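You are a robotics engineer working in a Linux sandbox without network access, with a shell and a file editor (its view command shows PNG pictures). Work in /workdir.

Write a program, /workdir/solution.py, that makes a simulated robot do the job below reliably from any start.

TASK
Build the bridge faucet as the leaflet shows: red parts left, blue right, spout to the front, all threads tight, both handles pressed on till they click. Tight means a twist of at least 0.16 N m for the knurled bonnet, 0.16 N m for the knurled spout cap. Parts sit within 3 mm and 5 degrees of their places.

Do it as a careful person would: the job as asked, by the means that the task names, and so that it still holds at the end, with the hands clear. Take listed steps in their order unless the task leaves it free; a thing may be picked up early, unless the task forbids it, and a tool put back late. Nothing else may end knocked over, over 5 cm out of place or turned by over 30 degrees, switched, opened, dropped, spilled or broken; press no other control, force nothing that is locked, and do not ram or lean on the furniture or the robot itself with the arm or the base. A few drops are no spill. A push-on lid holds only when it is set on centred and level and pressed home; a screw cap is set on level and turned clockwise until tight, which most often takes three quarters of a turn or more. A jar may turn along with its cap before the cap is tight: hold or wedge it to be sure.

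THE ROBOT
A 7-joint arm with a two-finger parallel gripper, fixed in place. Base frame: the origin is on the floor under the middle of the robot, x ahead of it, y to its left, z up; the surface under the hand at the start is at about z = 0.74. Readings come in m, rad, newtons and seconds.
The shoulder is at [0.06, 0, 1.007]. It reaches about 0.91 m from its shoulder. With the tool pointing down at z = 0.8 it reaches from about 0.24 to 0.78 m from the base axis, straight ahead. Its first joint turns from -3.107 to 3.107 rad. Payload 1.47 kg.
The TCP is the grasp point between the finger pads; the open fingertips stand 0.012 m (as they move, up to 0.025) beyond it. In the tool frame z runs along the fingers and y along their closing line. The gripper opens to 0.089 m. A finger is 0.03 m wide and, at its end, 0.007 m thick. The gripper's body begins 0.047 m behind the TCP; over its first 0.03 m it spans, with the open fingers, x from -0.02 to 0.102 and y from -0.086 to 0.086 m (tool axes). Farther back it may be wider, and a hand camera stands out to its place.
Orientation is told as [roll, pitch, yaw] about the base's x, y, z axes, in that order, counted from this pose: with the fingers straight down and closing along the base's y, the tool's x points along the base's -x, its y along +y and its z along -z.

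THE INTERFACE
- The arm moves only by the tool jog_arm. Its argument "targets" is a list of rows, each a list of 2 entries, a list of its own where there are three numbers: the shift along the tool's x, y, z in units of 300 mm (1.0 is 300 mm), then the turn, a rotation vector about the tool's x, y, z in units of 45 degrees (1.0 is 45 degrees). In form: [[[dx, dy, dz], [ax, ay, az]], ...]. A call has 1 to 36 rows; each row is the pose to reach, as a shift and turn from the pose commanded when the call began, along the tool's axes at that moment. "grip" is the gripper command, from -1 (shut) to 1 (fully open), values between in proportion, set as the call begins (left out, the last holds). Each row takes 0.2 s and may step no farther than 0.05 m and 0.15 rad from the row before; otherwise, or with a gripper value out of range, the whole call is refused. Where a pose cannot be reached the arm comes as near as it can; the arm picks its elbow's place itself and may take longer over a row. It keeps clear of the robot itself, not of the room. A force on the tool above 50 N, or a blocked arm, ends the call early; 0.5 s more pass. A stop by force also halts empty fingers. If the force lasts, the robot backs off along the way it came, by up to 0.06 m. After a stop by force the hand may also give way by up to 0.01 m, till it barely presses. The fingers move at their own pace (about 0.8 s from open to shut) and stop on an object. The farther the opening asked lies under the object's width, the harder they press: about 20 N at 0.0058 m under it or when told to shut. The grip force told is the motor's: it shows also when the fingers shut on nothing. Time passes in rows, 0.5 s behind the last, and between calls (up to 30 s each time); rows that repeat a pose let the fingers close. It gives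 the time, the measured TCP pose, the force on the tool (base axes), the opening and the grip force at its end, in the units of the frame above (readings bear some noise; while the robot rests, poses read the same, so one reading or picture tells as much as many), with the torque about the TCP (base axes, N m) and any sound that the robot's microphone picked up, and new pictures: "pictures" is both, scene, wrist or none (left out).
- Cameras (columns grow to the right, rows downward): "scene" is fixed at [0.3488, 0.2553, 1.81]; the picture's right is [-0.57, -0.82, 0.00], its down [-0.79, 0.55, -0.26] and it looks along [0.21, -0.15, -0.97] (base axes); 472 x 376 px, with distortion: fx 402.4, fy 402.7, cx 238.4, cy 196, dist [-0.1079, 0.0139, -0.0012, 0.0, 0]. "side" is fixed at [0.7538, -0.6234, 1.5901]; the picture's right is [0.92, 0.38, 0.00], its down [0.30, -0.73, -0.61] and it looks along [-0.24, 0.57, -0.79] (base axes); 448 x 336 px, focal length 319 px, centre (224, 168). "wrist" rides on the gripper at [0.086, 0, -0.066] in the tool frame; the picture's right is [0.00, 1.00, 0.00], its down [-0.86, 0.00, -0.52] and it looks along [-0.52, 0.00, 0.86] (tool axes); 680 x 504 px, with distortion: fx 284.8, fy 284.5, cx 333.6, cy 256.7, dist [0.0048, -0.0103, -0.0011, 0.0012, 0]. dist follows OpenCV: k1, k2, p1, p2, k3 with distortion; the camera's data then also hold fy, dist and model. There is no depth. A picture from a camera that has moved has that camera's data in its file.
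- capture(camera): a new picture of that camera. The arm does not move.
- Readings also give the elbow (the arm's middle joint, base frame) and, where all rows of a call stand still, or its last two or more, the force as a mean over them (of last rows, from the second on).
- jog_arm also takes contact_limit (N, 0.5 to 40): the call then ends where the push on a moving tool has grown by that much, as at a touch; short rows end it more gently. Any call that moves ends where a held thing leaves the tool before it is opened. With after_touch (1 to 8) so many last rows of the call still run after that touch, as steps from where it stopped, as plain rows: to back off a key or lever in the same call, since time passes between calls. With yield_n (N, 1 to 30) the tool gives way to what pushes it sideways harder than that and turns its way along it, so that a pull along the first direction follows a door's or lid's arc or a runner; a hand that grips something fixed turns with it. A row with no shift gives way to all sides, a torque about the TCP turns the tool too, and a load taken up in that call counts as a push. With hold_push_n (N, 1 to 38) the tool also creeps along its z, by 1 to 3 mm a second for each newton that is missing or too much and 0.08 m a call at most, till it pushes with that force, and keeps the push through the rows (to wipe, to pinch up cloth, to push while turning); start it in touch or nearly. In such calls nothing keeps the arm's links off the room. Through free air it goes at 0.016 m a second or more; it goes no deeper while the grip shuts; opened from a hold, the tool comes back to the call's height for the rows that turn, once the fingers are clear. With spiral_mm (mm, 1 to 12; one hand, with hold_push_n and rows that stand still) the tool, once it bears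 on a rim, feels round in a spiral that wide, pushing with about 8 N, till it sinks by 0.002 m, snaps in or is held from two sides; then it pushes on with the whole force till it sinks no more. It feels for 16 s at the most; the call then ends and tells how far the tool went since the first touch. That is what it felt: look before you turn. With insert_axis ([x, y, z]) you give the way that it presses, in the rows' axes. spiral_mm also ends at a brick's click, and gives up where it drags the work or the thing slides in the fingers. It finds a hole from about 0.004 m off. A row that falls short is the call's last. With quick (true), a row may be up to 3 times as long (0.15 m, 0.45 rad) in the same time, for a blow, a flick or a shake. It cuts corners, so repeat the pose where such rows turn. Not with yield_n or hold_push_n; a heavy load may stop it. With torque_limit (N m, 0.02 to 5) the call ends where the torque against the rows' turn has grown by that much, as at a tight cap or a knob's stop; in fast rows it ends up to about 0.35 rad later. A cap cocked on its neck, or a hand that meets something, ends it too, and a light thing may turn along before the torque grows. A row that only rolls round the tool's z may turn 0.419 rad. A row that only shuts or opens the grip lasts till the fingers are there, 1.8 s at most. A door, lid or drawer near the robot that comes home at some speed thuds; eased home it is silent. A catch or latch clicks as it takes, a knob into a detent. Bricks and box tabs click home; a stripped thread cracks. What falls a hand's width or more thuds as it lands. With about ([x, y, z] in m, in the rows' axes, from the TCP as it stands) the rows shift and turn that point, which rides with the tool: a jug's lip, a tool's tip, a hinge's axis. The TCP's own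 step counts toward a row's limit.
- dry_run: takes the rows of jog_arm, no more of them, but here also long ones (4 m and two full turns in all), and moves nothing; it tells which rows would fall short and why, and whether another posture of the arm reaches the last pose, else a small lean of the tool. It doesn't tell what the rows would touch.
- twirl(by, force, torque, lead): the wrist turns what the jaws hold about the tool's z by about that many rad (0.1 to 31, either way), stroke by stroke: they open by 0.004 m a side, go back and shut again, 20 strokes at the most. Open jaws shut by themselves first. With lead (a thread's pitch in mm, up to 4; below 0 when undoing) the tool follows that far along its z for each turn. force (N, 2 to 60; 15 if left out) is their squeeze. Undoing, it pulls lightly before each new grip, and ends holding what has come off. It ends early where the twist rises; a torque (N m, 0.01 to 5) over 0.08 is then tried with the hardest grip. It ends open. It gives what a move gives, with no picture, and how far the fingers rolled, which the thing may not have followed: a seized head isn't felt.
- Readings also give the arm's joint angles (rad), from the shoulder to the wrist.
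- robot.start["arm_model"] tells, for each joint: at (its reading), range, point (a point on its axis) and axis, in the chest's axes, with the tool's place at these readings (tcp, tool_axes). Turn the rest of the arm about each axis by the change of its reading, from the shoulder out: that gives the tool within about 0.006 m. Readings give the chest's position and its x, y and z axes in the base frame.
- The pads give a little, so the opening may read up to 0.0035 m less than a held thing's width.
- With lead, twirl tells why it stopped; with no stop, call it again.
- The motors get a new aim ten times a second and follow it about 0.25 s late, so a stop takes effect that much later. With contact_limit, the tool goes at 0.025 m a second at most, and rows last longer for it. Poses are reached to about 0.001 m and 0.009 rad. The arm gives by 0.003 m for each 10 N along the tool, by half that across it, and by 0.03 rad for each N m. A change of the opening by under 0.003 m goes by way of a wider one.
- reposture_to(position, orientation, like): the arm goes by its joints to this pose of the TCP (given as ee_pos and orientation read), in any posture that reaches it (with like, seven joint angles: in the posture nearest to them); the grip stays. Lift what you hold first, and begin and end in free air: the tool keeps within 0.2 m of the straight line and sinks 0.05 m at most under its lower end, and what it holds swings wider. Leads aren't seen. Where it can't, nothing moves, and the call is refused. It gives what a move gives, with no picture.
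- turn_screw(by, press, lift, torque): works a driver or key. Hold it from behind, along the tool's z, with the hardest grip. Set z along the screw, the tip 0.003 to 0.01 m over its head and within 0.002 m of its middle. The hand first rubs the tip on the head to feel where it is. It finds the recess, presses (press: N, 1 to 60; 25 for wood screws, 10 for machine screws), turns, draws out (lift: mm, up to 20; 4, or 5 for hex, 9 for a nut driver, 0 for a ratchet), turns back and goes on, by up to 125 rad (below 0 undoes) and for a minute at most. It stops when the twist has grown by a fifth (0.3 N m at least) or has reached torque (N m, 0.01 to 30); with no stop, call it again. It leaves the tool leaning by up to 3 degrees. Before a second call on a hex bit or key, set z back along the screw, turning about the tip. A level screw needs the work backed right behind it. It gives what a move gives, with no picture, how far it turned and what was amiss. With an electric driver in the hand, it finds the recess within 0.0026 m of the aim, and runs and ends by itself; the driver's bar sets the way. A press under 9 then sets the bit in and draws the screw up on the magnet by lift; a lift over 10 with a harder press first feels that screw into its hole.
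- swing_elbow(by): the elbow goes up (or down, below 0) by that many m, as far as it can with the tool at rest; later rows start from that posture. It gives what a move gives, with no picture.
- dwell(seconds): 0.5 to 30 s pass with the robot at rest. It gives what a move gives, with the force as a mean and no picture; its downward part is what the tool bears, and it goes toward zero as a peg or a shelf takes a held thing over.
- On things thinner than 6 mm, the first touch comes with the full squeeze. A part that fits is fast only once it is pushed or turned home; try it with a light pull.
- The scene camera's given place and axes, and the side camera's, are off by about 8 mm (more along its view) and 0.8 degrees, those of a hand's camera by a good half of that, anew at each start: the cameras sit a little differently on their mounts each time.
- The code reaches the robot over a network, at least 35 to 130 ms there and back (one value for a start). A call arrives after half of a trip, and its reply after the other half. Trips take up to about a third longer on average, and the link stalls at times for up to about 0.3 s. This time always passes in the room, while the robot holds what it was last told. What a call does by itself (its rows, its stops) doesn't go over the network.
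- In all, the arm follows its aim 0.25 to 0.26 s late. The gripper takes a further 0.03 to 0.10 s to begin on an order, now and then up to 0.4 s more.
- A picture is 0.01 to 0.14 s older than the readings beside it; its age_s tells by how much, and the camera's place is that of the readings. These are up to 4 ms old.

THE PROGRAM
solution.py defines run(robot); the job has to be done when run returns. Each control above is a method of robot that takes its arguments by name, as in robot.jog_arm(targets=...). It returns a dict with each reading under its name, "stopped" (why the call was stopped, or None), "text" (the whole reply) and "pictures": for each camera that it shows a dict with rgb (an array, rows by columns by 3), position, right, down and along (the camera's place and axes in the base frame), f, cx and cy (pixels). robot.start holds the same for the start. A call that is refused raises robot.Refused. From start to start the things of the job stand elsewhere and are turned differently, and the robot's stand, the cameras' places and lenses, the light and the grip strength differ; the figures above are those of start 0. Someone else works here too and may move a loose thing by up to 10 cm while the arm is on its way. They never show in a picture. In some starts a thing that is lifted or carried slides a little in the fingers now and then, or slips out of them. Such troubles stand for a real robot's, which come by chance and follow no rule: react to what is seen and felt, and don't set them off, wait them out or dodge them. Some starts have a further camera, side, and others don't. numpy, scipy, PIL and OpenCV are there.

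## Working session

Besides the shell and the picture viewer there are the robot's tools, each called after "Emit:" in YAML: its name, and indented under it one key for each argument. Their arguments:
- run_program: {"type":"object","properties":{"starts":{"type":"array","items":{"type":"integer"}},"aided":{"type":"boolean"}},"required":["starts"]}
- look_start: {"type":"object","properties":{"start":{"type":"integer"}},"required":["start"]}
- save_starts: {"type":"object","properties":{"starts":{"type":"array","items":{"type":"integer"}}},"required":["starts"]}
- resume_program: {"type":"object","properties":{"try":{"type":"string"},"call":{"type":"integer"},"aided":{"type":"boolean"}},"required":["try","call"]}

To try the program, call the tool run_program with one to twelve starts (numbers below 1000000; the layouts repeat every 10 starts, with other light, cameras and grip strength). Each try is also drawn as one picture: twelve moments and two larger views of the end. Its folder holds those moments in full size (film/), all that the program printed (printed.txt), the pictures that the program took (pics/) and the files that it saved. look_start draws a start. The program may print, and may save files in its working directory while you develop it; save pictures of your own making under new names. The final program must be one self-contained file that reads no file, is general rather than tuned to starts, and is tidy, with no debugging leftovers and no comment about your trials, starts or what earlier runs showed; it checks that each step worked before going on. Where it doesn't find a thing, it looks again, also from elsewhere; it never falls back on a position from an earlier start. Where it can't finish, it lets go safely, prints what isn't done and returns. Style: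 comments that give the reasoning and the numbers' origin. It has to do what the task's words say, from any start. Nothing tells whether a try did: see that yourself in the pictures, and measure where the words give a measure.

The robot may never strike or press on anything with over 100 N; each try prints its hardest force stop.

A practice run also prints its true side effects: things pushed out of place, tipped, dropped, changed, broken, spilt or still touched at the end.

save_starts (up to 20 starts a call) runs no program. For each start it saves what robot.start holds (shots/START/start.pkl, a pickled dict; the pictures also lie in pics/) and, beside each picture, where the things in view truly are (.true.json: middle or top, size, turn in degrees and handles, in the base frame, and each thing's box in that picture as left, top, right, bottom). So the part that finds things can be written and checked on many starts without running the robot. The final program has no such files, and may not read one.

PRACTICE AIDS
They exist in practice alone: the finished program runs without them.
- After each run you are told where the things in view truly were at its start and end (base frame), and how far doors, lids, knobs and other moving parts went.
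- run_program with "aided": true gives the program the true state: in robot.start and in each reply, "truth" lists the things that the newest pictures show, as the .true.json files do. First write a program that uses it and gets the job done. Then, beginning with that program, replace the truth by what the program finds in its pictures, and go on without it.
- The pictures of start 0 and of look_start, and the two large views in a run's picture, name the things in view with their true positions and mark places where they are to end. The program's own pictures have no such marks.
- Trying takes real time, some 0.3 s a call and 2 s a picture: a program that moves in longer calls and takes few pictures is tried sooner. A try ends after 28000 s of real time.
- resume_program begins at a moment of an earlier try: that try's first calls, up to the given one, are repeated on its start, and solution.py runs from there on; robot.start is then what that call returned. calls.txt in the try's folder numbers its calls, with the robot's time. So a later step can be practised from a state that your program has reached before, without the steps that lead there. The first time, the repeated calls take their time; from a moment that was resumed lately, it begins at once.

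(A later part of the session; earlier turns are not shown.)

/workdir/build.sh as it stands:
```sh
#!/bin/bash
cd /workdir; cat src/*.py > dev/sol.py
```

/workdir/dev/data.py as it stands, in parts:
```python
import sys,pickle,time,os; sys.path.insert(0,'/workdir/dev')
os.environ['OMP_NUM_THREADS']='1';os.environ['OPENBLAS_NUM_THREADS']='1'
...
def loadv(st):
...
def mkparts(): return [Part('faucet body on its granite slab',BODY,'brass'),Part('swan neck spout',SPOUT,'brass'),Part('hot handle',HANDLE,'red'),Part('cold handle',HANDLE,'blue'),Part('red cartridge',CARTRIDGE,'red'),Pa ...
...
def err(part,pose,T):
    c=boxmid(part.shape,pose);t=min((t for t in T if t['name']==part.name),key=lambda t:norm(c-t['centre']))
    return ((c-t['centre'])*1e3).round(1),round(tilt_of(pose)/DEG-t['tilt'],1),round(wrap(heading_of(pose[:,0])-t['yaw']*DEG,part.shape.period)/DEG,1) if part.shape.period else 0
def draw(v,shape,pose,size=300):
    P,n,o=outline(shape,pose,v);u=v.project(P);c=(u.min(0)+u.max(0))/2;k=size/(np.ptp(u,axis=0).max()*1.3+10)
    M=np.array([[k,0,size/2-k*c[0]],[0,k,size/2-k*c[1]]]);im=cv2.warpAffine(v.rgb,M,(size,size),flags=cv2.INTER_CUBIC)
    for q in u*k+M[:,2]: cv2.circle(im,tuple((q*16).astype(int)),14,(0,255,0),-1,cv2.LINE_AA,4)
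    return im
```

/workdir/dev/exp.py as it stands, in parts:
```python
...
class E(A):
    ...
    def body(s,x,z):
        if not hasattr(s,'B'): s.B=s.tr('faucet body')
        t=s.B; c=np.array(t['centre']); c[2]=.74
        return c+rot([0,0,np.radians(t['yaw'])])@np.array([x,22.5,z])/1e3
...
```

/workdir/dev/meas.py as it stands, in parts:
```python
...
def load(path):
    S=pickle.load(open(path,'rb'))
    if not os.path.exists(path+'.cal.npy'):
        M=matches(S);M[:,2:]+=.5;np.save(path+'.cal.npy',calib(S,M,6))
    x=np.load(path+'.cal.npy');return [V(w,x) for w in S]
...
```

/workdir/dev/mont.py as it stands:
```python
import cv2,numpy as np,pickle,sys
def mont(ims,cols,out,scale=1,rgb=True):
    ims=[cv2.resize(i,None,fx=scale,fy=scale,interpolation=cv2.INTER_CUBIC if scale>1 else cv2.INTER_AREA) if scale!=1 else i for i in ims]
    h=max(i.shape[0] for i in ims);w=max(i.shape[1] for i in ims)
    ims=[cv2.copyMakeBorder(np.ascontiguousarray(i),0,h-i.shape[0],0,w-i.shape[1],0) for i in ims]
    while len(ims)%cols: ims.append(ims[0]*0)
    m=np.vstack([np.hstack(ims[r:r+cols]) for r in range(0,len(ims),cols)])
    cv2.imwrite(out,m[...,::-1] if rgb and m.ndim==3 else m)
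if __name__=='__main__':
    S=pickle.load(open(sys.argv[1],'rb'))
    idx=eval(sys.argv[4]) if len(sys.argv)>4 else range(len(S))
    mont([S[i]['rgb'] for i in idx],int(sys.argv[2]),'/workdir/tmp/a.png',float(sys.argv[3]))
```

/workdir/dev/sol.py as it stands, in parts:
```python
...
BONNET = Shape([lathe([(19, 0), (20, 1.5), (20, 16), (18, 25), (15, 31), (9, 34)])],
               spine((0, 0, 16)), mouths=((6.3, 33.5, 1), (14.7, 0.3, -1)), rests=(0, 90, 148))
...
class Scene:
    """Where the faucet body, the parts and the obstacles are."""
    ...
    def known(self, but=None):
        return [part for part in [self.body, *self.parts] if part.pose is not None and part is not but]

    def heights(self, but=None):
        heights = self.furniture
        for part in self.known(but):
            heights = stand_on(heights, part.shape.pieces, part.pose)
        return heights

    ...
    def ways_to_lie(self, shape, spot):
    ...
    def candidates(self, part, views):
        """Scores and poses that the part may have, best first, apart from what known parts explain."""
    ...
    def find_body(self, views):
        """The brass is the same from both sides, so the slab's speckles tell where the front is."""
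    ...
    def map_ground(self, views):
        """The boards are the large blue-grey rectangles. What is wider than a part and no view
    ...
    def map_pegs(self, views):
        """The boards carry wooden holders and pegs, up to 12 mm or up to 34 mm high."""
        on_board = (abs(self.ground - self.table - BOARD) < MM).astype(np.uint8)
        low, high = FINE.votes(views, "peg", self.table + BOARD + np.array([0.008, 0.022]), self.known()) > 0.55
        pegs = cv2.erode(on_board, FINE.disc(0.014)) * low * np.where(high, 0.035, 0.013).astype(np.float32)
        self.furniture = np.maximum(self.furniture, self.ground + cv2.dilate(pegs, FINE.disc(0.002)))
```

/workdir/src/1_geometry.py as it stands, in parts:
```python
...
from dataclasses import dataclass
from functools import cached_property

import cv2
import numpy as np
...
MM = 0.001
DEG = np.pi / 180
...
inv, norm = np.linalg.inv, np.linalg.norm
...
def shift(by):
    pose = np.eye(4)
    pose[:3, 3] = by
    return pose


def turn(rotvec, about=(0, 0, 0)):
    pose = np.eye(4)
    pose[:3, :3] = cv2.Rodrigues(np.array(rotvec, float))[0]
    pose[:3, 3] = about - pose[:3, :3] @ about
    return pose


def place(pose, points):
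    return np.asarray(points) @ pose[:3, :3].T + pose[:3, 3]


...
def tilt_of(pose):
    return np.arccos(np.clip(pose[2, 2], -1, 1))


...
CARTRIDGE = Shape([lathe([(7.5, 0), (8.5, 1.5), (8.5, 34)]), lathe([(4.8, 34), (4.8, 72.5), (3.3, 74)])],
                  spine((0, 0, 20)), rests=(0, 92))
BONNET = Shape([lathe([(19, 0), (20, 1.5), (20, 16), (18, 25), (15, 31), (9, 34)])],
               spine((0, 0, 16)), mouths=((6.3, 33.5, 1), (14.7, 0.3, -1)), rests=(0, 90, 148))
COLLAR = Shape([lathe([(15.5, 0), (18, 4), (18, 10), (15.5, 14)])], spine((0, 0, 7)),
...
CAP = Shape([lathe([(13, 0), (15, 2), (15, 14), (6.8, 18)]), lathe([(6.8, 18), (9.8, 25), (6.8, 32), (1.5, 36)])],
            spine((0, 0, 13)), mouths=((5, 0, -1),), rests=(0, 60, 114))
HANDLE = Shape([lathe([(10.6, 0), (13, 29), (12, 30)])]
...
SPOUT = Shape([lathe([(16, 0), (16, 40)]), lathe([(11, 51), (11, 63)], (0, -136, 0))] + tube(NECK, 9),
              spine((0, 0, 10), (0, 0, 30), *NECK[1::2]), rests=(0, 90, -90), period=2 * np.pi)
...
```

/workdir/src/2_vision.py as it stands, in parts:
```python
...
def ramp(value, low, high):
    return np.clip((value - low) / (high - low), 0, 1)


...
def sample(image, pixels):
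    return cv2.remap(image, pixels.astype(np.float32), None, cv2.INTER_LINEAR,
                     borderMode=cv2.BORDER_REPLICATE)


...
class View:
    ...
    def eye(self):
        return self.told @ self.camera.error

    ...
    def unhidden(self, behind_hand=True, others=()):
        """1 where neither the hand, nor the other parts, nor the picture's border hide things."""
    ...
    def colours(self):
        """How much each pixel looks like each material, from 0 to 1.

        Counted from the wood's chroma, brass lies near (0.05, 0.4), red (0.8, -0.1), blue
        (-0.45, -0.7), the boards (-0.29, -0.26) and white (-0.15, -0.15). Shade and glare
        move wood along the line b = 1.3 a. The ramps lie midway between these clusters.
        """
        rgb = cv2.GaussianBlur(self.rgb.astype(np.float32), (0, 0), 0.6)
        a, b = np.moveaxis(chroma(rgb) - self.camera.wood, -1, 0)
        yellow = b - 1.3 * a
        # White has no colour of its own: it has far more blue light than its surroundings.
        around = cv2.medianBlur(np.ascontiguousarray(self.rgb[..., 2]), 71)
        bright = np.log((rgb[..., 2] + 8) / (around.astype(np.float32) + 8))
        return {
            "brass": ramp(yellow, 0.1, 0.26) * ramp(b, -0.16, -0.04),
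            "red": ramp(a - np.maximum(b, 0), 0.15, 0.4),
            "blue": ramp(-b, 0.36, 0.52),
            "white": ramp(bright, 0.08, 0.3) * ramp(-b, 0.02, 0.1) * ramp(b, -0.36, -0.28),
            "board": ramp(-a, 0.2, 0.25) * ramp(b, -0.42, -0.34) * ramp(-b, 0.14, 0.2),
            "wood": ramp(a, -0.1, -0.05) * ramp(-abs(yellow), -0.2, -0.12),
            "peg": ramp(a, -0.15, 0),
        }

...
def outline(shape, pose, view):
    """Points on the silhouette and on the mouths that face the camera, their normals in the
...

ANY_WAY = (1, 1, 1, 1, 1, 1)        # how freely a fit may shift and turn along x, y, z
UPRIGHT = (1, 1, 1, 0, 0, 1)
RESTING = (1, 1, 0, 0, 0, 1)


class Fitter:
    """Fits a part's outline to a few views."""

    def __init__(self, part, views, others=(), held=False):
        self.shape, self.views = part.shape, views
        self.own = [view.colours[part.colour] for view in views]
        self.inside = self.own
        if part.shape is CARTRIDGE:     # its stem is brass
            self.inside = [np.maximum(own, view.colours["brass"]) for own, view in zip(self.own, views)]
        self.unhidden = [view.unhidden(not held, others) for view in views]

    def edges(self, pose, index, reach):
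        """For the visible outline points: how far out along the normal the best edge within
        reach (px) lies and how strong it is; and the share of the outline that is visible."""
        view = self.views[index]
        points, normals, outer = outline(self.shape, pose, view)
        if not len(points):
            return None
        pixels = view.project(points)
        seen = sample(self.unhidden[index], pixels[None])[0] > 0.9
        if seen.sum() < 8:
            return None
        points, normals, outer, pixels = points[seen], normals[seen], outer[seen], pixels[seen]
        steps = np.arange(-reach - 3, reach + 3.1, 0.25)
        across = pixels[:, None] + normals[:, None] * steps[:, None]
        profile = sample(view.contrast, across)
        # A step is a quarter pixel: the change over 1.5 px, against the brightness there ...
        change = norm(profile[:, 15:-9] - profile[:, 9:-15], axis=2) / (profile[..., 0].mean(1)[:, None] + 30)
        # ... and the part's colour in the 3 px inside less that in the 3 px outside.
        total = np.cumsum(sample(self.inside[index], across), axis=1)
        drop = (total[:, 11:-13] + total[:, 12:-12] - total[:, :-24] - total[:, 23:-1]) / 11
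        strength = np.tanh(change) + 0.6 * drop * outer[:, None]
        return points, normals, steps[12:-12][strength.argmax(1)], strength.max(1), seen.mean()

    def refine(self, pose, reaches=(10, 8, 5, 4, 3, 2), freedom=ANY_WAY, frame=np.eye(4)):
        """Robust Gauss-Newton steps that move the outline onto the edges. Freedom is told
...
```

View /workdir/tmp/m.png

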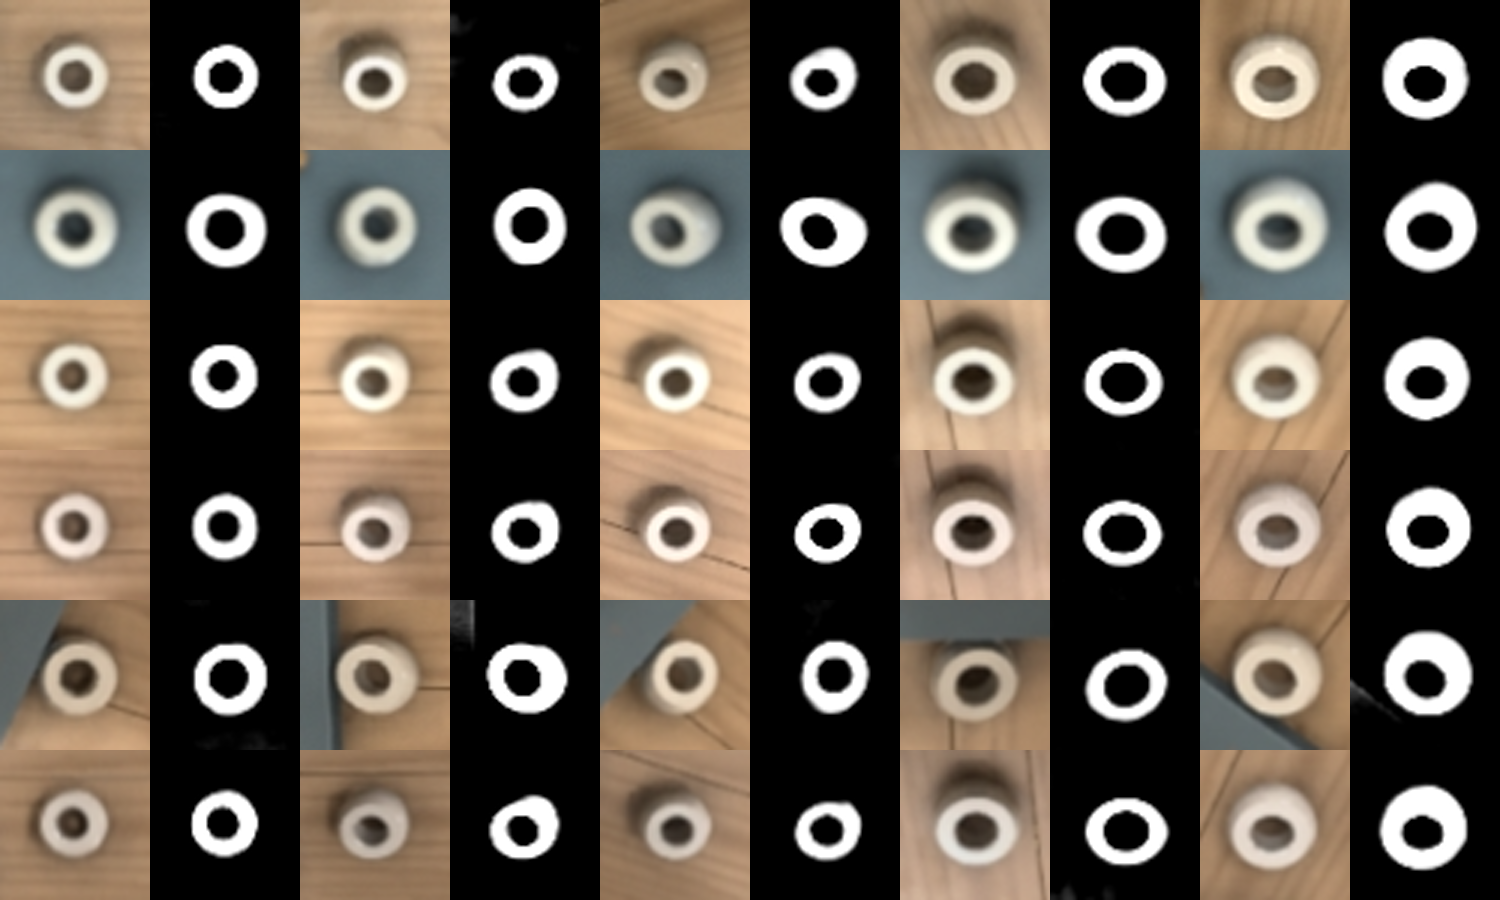

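```bash
cd /workdir && python3 - <<'E'
s=open('/workdir/src/2_vision.py').read()
i=s.index('ANY_WAY = ')
s=s[:i]+'''ANY_WAY = (1, 1, 1, 1, 1, 1)        # how freely a fit may shift and turn along x, y, z
UPRIGHT = (1, 1, 1, 0, 0, 1)
RESTING = (1, 1, 0, 0, 0, 1)


class Fitter:
    """Fits a part's outline to a few views."""

    def __init__(self, part, views, others=(), held=False):
        self.shape, self.views, self.held = part.shape, views, held
        self.own = [view.colours[part.colour] for view in views]
        self.inside = self.own
        if part.shape is CARTRIDGE:     # its stem is brass
            self.inside = [np.maximum(own, view.colours["brass"]) for own, view in zip(self.own, views)]
        self.unhidden = [view.unhidden(not held, others) for view in views]

    def edges(self, pose, reach):
        """For each view that shows the outline, its visible points and the strength of an edge
        at every quarter pixel within reach along their normals."""
        for index, view in enumerate(self.views):
            points, normals, outer = outline(self.shape, pose, view)
            if len(points) < 8:
                continue
            pixels = view.project(points)
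            seen = sample(self.unhidden[index], pixels[None])[0] > 0.9
            share = seen.mean()
            if self.shape is CARTRIDGE and not self.held and tilt_of(pose) < 20 * DEG:
                seen &= points[:, 2] > pose[2, 3] + 14 * MM         # its foot is in a holder
            if (seen & outer).sum() < 8:
                continue
            steps = np.arange(-reach - 3, reach + 3.1, 0.25)
            across = pixels[seen, None] + normals[seen, None] * steps[:, None]
            profile = sample(view.contrast, across)
            # The change over 1.5 px, against the brightness there ...
            change = norm(profile[:, 15:-9] - profile[:, 9:-15], axis=2) / (profile[..., 0].mean(1)[:, None] + 30)
            # ... and the part's colour in the 3 px inside less that in the 3 px outside.
            total = np.cumsum(sample(self.inside[index], across), axis=1)
            drop = (total[:, 11:-13] + total[:, 12:-12] - total[:, :-24] - total[:, 23:-1]) / 11
            yield SimpleNamespace(view=view, share=share, points=points[seen], normals=normals[seen],
                                  outer=outer[seen], steps=steps[12:-12], colour=sample(self.own[index], across),
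                                  strength=np.tanh(change) + 0.6 * drop * outer[seen, None])

    def refine(self, pose, reaches=(10, 8, 5, 4, 3, 2), freedom=ANY_WAY, frame=np.eye(4)):
        """Robust Gauss-Newton steps that move the outline onto the edges. Freedom is told
        along the axes of frame; a unit step is 1 mm or 0.04 rad."""
        axes = frame[:3, :3].T
        scale = np.array(freedom) * np.repeat([MM, 0.04], 3)
        for reach in reaches:
            pivot, rows, misses, weights = place(pose, self.shape.middle), [], [], []
            for edge in self.edges(pose, reach):
                points, project = edge.points, edge.view.project
                moves = np.concatenate([np.broadcast_to(axes[:, None], (3, *points.shape)),
                                        np.cross(axes[:, None], points - pivot)]) * scale[:, None, None]
                rows.append(((project(points + moves) - project(points)) * edge.normals).sum(2).T)
                misses.append(edge.steps[edge.strength.argmax(1)])
                weights.append(ramp(edge.strength.max(1), 0.08, 0.4))
            if not rows:
                break
            rows, misses, weights = np.vstack(rows), np.concatenate(misses), np.concatenate(weights)
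            step = np.zeros(6)
            for spread in (reach, reach / 2, reach / 4, reach / 4, reach / 4):
                weighted = rows.T * weights / (1 + ((misses - rows @ step) / spread) ** 2)
                step = np.linalg.solve(weighted @ rows + 0.2 * reach * np.eye(6), weighted @ misses)
            step = step * scale
            pose = shift(step[:3] @ axes) @ turn(step[3:] @ axes, pivot) @ pose
        return pose

    def score(self, pose):
        """About the share of the silhouette that lies on an edge; a third does by chance. Mouths
        add to it or take from it, and a loose part must stand out in its own colour."""
        hits, colour, seen = 0, 0, 0
        for edge in self.edges(pose, 4):
            near = edge.strength[:, abs(edge.steps) <= 0.75].max(1)
            hit = ramp(near / (edge.strength.max(1) + 1e-6), 0.6, 0.9) * ramp(near, 0.08, 0.2)
            hits += edge.share * (hit[edge.outer].sum() + 1.5 * (hit[~edge.outer] - 0.4).sum()) / len(hit) \\
                * (len(hit) / edge.outer.sum()) ** 0.7
            colour += edge.share * (edge.colour[edge.outer, 8:24].mean() - edge.colour[edge.outer, -20:].mean())
            seen += edge.share
        if not seen:
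            return 0
        stands_out = 1 if self.held else ramp(colour / seen, -0.05, 0.35)
        return hits / max(seen, 0.6 * min(len(self.views), 2)) * stands_out

    def best(self, guesses, freedom=ANY_WAY, frame=np.eye(4)):
        """The best score and pose that the guesses lead to."""
        # The first steps only shift, lest a guess that is merely off lose its orientation.
        shifts = np.multiply(freedom, (1, 1, 1, 0.1, 0.1, 0.3))
        rough = [self.refine(self.refine(pose, (10, 7), shifts, frame), (5, 4), freedom, frame) for pose in guesses]
        rough.sort(key=self.score, reverse=True)
        fine = [self.refine(pose, (5, 3, 3, 2, 2), freedom, frame) for pose in rough[:4]]
        return max(((self.score(pose), pose) for pose in fine), key=lambda pair: pair[0])
'''
open('/workdir/src/2_vision.py','w').write(s)
s=open('/workdir/src/1_geometry.py').read()
s=s.replace("from functools import cached_property\n","from functools import cached_property\nfrom types import SimpleNamespace\n").replace("rests=(0, 90, 148)","rests=(0, 25, 60, 95, 148)").replace("rests=(0, 60, 114)","rests=(0, 30, 75, 114)")
open('/workdir/src/1_geometry.py','w').write(s)
E
./build.sh; cat > tmp/t.py <<'E'
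import sys; sys.path.insert(0,'/workdir/dev')
from data import *
cv2.setNumThreads(1)
for st in map(int,sys.argv[1:]):
    V,T=loadv(st);t0=time.time();P=mkparts();s=Scene(P[1:]);s.body.name=P[0].name;S=V[:6];Bv=[v for v in V if 'faucet' in v.tag]
    sc,s.body.pose=s.find_body(S);f=Fitter(s.body,Bv);s.body.pose=f.refine(s.body.pose,freedom=UPRIGHT);e0=err(s.body,s.body.pose,T);o=f'{st} body {sc:.2f} {f.score(s.body.pose):.2f} |'
    s.map_ground(S)
    for p in s.parts: c=s.candidates(p,S);sc,p.pose=c[0];o+=f' {sc:.2f}'+(f'/{c[1][0]:.2f}' if len(c)>1 else '')
    R=[];o+=' |';b=''
    for p in s.parts:
        C=[v for v in V if v.tag==p.name and norm(v.project(p.middle)-v.centre)<30]
        if not C: print('  LOST',p.name,*err(p,p.pose,T));continue
        sc,p.pose=Fitter(p,C,s.known(p)).best([p.pose,*([] if p.shape is SPOUT else s.ways_to_lie(p.shape,p.middle))]);e=err(p,p.pose,T);R.append((p.name,sc,*e));o+=f' {sc:.2f}'
        if norm(e[0]-e0[0])>3 or abs(e[1])>6 or sc<.5: b+=f'\n     {p.name} {sc:.2f} {(e[0]-e0[0]).round(1)} {e[1]} {e[2]}'; mont([draw(v,p.shape,p.pose,160) for v in C],2,f'/workdir/tmp/bad_{st}_{s.parts.index(p)}.png')
    s.map_pegs(S);pickle.dump((s,R),open(f'/workdir/tmp/scene{st}.pkl','wb'));print(o,round(time.time()-t0),b)
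    h=s.heights()-.74;im=np.dstack([h*1000,h*5000,(s.furniture-s.ground)*9000]).clip(0,255).astype(np.uint8)
    cv2.imwrite(f'/workdir/tmp/map{st}.png',im[::-1,::-1,::-1])
E
cat > tmp/tt.sh <<'E'
cd /workdir; ./build.sh; rm -f tmp/bad_*; (python3 tmp/t.py 10 1 2 3 4 5 > tmp/o1 2>&1 & python3 tmp/t.py 6 7 8 9 11 15 > tmp/o2 2>&1; wait); cat tmp/o1 tmp/o2
python3 -c "
import sys,glob;sys.path.insert(0,'dev')
from mont import *
fs=sorted(glob.glob('tmp/bad_*'))[:16];print([f[8:-4] for f in fs]);mont([cv2.imread(f) for f in fs],4,'tmp/m.png',1,False)"
E
bash tmp/tt.sh
```

```text
10 body 0.93 0.93 | 0.94 0.95/0.56 0.98/0.14 0.66/0.66 0.70 1.14/1.14 1.14/0.48 0.89 1.24/0.65 | 0.91 0.97 0.98 0.88 0.82 1.13 1.14 1.02 1.25 15 
     red cartridge 0.88 [ 0.1  3.  -4.7] 0.5 0
1 body 0.91 0.90 | 0.92 0.97/0.30 0.99/0.14 0.71/0.38 0.59 1.17/1.06 1.06/0.41 0.83 1.19/0.90 | 0.92 0.95 0.98 0.85 0.76 1.15 1.04 0.94 1.26 13 
     red cartridge 0.85 [ 0.9  2.7 -5. ] 2.9 0
2 body 0.85 0.90 | 0.97 0.98/0.19 0.99/0.12 0.78 0.62 1.14/1.10 1.10/0.32 0.86 1.30/0.85 | 0.87 0.98 0.99 0.91 0.71 1.12 0.97 0.80 1.32 12 
     red cartridge 0.91 [ 0.7  1.1 -4.5] 2.9 0
     blue cartridge 0.71 [-1.1  0.3 -4.9] 3.5 0
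3 body 0.86 0.84 | 0.90 0.99/0.28 0.98/0.12 0.76/0.37 0.66 1.16/1.07 1.07/0.24 0.89 1.11/0.78 | 0.90 0.97 0.98 0.89 0.80 1.16 1.13 0.84 1.26 13 
     swan neck spout 0.90 [ 0.8  2.  -3.1] 0.1 0.4
     red cartridge 0.89 [ 2.5  3.  -4.9] 1.5 0
4 body 0.92 0.94 | 0.97 0.99/0.20 0.99/0.10 1.00 0.55 1.18/1.13 1.13/0.43 0.94 0.99/0.72 | 0.91 0.95 0.98 0.90 0.73 1.14 1.10 0.96 1.33 13 
  LOST red cartridge [-391.1 -602.6  -43. ] 87.3 0
5 body 0.88 0.94 | 0.94 0.95/0.70 0.97/0.13 0.72/0.61 0.66 1.17/0.80 0.80/0.24 0.87 1.11/0.77 | 0.88 0.97 0.99 0.79 1.16 0.61 0.82 1.20 13 
     knurled bonnet 0.61 [-1.5 -0.6  2. ] -56.9 0
6 body 0.95 0.92 | 0.93 0.97/0.54 0.98/0.11 0.64/0.61 0.59 1.14/1.12 1.12/0.51 0.99 1.25/0.81 | 0.91 0.95 0.99 0.88 0.80 1.08 1.15 1.00 1.25 15 
     red cartridge 0.88 [ 0.9  2.1 -4.3] 2.2 0
7 body 0.87 0.85 | 0.93 0.97/0.63 0.97/0.14 0.68/0.65 0.55 1.16/1.08 1.08/0.39 0.94 1.12/0.71 | 0.83 0.97 0.99 0.81 0.82 1.13 1.06 0.90 1.23 13 
     red cartridge 0.81 [ 1.8  4.5 -4.8] 2.7 0
8 body 0.83 0.77 | 0.92 0.97/0.53 0.98/0.13 0.66/0.59 0.66 1.02/0.96 0.96/0.24 0.94 1.10/0.98 | 0.85 0.99 0.98 0.90 0.82 1.02 0.91 0.83 1.24 12 
     red cartridge 0.90 [ 1.7  3.3 -4.6] 1.8 0
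     knurled bonnet 0.91 [ 0.   0.9 -0.2] 8.7 0
     knurled spout cap 0.83 [ 1.2 -0.3  2.1] 15.2 0
9 body 0.88 0.90 | 0.97 0.99/0.14 0.98/0.16 0.70 0.56 1.15/1.12 1.12/0.36 0.90 1.06/0.71 | 0.89 0.98 0.98 0.86 0.74 1.16 1.06 0.92 1.28 13 
     red cartridge 0.86 [ 1.6  2.7 -4.8] 1.2 0
11 body 0.81 0.83 | 0.88 0.96/0.13 0.98/0.16 0.60 0.47 1.15/0.90 0.90/0.30 0.79 1.22/0.78 | 0.85 0.95 0.96 0.86 0.84 1.14 1.00 0.88 1.23 12 
     red cartridge 0.86 [ 2.2  4.  -5.2] 1.0 0
     knurled bonnet 1.00 [-0.9 -0.5 -1.1] 7.2 0
  LOST red cartridge [-391.4 -599.3  -40.2] 86.9 0
15 body 0.79 0.90 | 0.94 0.95/0.71 0.98/0.13 0.78/0.65 0.63 1.17/0.54 0.54/0.13 0.78 1.13/0.62 | 0.89 0.97 0.98 0.76 1.16 0.59 0.81 1.24 13 
     knurled bonnet 0.59 [-0.6 -1.7  1.1] -52.0 0
     knurled spout cap 0.81 [ -1.1   8.3 -14.1] 110.1 0
['10_3', '11_3', '11_6', '15_6', '15_7', '1_3', '2_3', '2_4', '3_0', '3_3', '5_6', '6_3', '7_3', '8_3', '8_6', '8_7']
```

```bash
cd /workdir && python3 - <<'E'
s=open('/workdir/src/2_vision.py').read()
s=s.replace('''        self.own = [view.colours[part.colour] for view in views]
        self.inside = self.own
        if part.shape is CARTRIDGE:     # its stem is brass
            self.inside = [np.maximum(own, view.colours["brass"]) for own, view in zip(self.own, views)]
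''','''        colours = [part.colour]
        if part.colour == "brass" or part.shape is CARTRIDGE:       # a cartridge's stem is brass
            colours += ["brass", "glint"]
        self.inside = [np.max([view.colours[colour] for colour in colours], 0) for view in views]
''')
s=s.replace('''            total = np.cumsum(sample(self.inside[index], across), axis=1)
''','''            colour = sample(self.inside[index], across)
            total = np.cumsum(colour, axis=1)
''').replace("colour=sample(self.own[index], across),","colour=colour,")
s=s.replace('''            "red": ramp''','''            "glint": ramp(rgb[..., 1], 215, 240) * ramp(bright, -0.1, 0.1) * ramp(b, -0.36, -0.28),
            "red": ramp''')
open('/workdir/src/2_vision.py','w').write(s)
E
bash tmp/tt.sh
```

```text
10 body 0.92 0.92 | 0.95 0.95/0.56 0.98/0.14 0.96/0.66 0.98 1.14/1.13 1.13/0.48 0.90 1.24/0.72 | 0.92 0.97 0.98 0.99 0.99 1.13 1.13 1.03 1.25 13 
1 body 0.92 0.90 | 0.93 0.97/0.30 0.99/0.14 0.95/0.38 0.94 1.17/1.06 1.06/0.44 0.83 1.19/0.89 | 0.91 0.95 0.98 0.96 0.98 1.14 1.05 0.91 1.26 12 
2 body 0.85 0.90 | 0.96 0.98/0.19 0.99/0.12 0.99 0.97 1.13/1.02 1.02/0.32 0.80 1.30/0.84 | 0.87 0.98 0.99 0.98 0.96 1.11 0.91 0.78 1.32 12 
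     knurled bonnet 0.91 [ 0.3  0.3 -0.5] 7.3 0
3 body 0.85 0.84 | 0.90 0.99/0.28 0.98/0.12 0.93/0.37 0.95 1.17/1.07 1.07/0.24 0.88 1.11/0.82 | 0.90 0.97 0.98 0.97 0.97 1.16 1.11 0.85 1.26 13 
     swan neck spout 0.90 [ 1.   2.4 -2.3] 0.5 0.2
4 body 0.91 0.94 | 0.96 0.99/0.20 0.99/0.10 0.99 0.97 1.18/1.14 1.14/0.43 0.93 0.99/0.74 | 0.91 0.95 0.98 0.98 0.99 1.12 1.09 0.96 1.33 14 
     knurled spout cap 0.96 [ 0.6 -1.9  1. ] 11.2 0
5 body 0.88 0.92 | 0.93 0.95/0.70 0.97/0.13 0.95/0.72 0.96 1.17/0.93 0.93/0.22 0.86 1.11/0.78 | 0.88 0.97 0.99 0.95 0.98 1.16 0.95 0.83 1.20 13 
     knurled bonnet 0.95 [-1.6 -3.8  7.8] -115.8 0
6 body 0.95 0.91 | 0.92 0.97/0.54 0.98/0.11 0.91/0.61 0.93 1.14/1.12 1.12/0.51 0.97 1.25/0.69 | 0.88 0.95 0.99 0.98 0.97 1.08 1.15 1.00 1.25 14 
7 body 0.87 0.85 | 0.92 0.97/0.63 0.97/0.14 0.96/0.65 0.90 1.16/1.08 1.08/0.37 0.94 1.12/0.72 | 0.83 0.97 0.99 0.96 0.98 1.13 1.07 0.90 1.23 13 
8 body 0.81 0.74 | 0.89 0.97/0.53 0.98/0.13 0.92/0.59 0.88 1.02/0.91 0.91/0.24 0.93 1.10/1.00 | 0.84 0.99 0.98 0.99 0.98 1.01 0.86 0.82 1.24 12 
     knurled bonnet 0.86 [ 0.   0.9 -0.6] 10.5 0
     knurled spout cap 0.82 [ 1.  -0.4  2.6] 14.8 0
9 body 0.87 0.89 | 0.97 0.99/0.14 0.98/0.16 0.98 0.94 1.16/1.11 1.11/0.37 0.90 1.06/0.82 | 0.89 0.98 0.98 0.98 0.98 1.16 0.96 0.91 1.28 13 
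11 body 0.83 0.82 | 0.85 0.96/0.13 0.98/0.16 0.95 0.78 1.12/0.89 0.89/0.33 0.80 1.22/0.80 | 0.80 0.95 0.96 0.98 0.98 1.13 1.00 0.87 1.23 14 
     knurled bonnet 1.00 [-0.8 -0.6 -0.8] 7.1 0
15 body 0.79 0.85 | 0.90 0.95/0.71 0.98/0.13 0.93/0.78 0.96 1.15/0.82 0.82/0.19 0.78 1.13/0.61 | 0.87 0.97 0.98 0.99 0.99 1.15 0.88 0.73 1.24 14 
     knurled bonnet 0.88 [-1.5 -3.9  7.9] -116.0 0
     knurled spout cap 0.73 [-1.8  8.4 -0.5] 43.1 0
['11_6', '15_6', '15_7', '2_6', '3_0', '4_7', '5_6', '8_6', '8_7']
```

View /workdir/tmp/m.png

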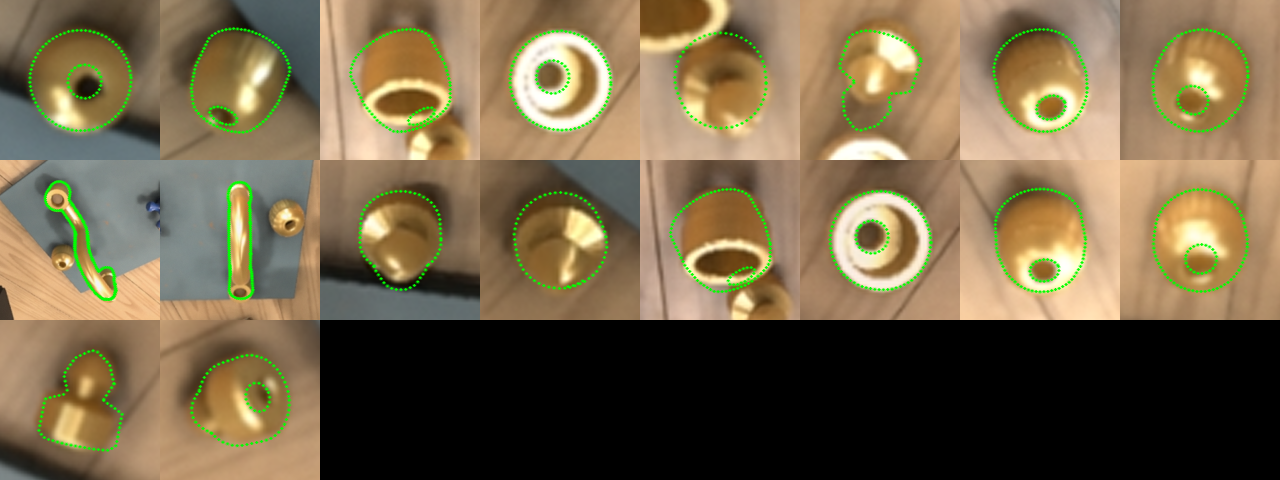

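```bash
cd /workdir && cat > tmp/c.py <<'E'
import sys; sys.path.insert(0,'/workdir/dev')
from data import *
ims=[]
for st in (5,15):
  V,T=loadv(st);s,_=pickle.load(open(f'tmp/scene{st}.pkl','rb'));p=s.parts[6];s.parts[7].pose=None
  C=[v for v in V if v.tag==p.name and norm(v.project(p.middle)-v.centre)<30]
  for m in (((6.3,33.5,1),(14.7,.3,-1)),((6.3,33.5,1),(14.7,.3,-1),(19,0,-1))):
    BONNET.mouths=m;BONNET.rests=(148,)
    sc,pose=Fitter(p,C,s.known(p)).best(s.ways_to_lie(BONNET,p.middle));print(sc,err(p,pose,T));ims+=[draw(v,BONNET,pose) for v in C]
mont(ims,4,'tmp/m.png',1)
E
python3 tmp/c.py
```

```text
0.9341219231862061 (array([-1.9,  0.9,  0.3]), np.float64(-2.4), 0)
0.9341219231862061 (array([-1.9,  0.9,  0.3]), np.float64(-2.4), 0)
0.862255129353739 (array([-1.9,  2. ,  0.1]), np.float64(-2.0), 0)
0.862255129353739 (array([-1.9,  2. ,  0.1]), np.float64(-2.0), 0)
```

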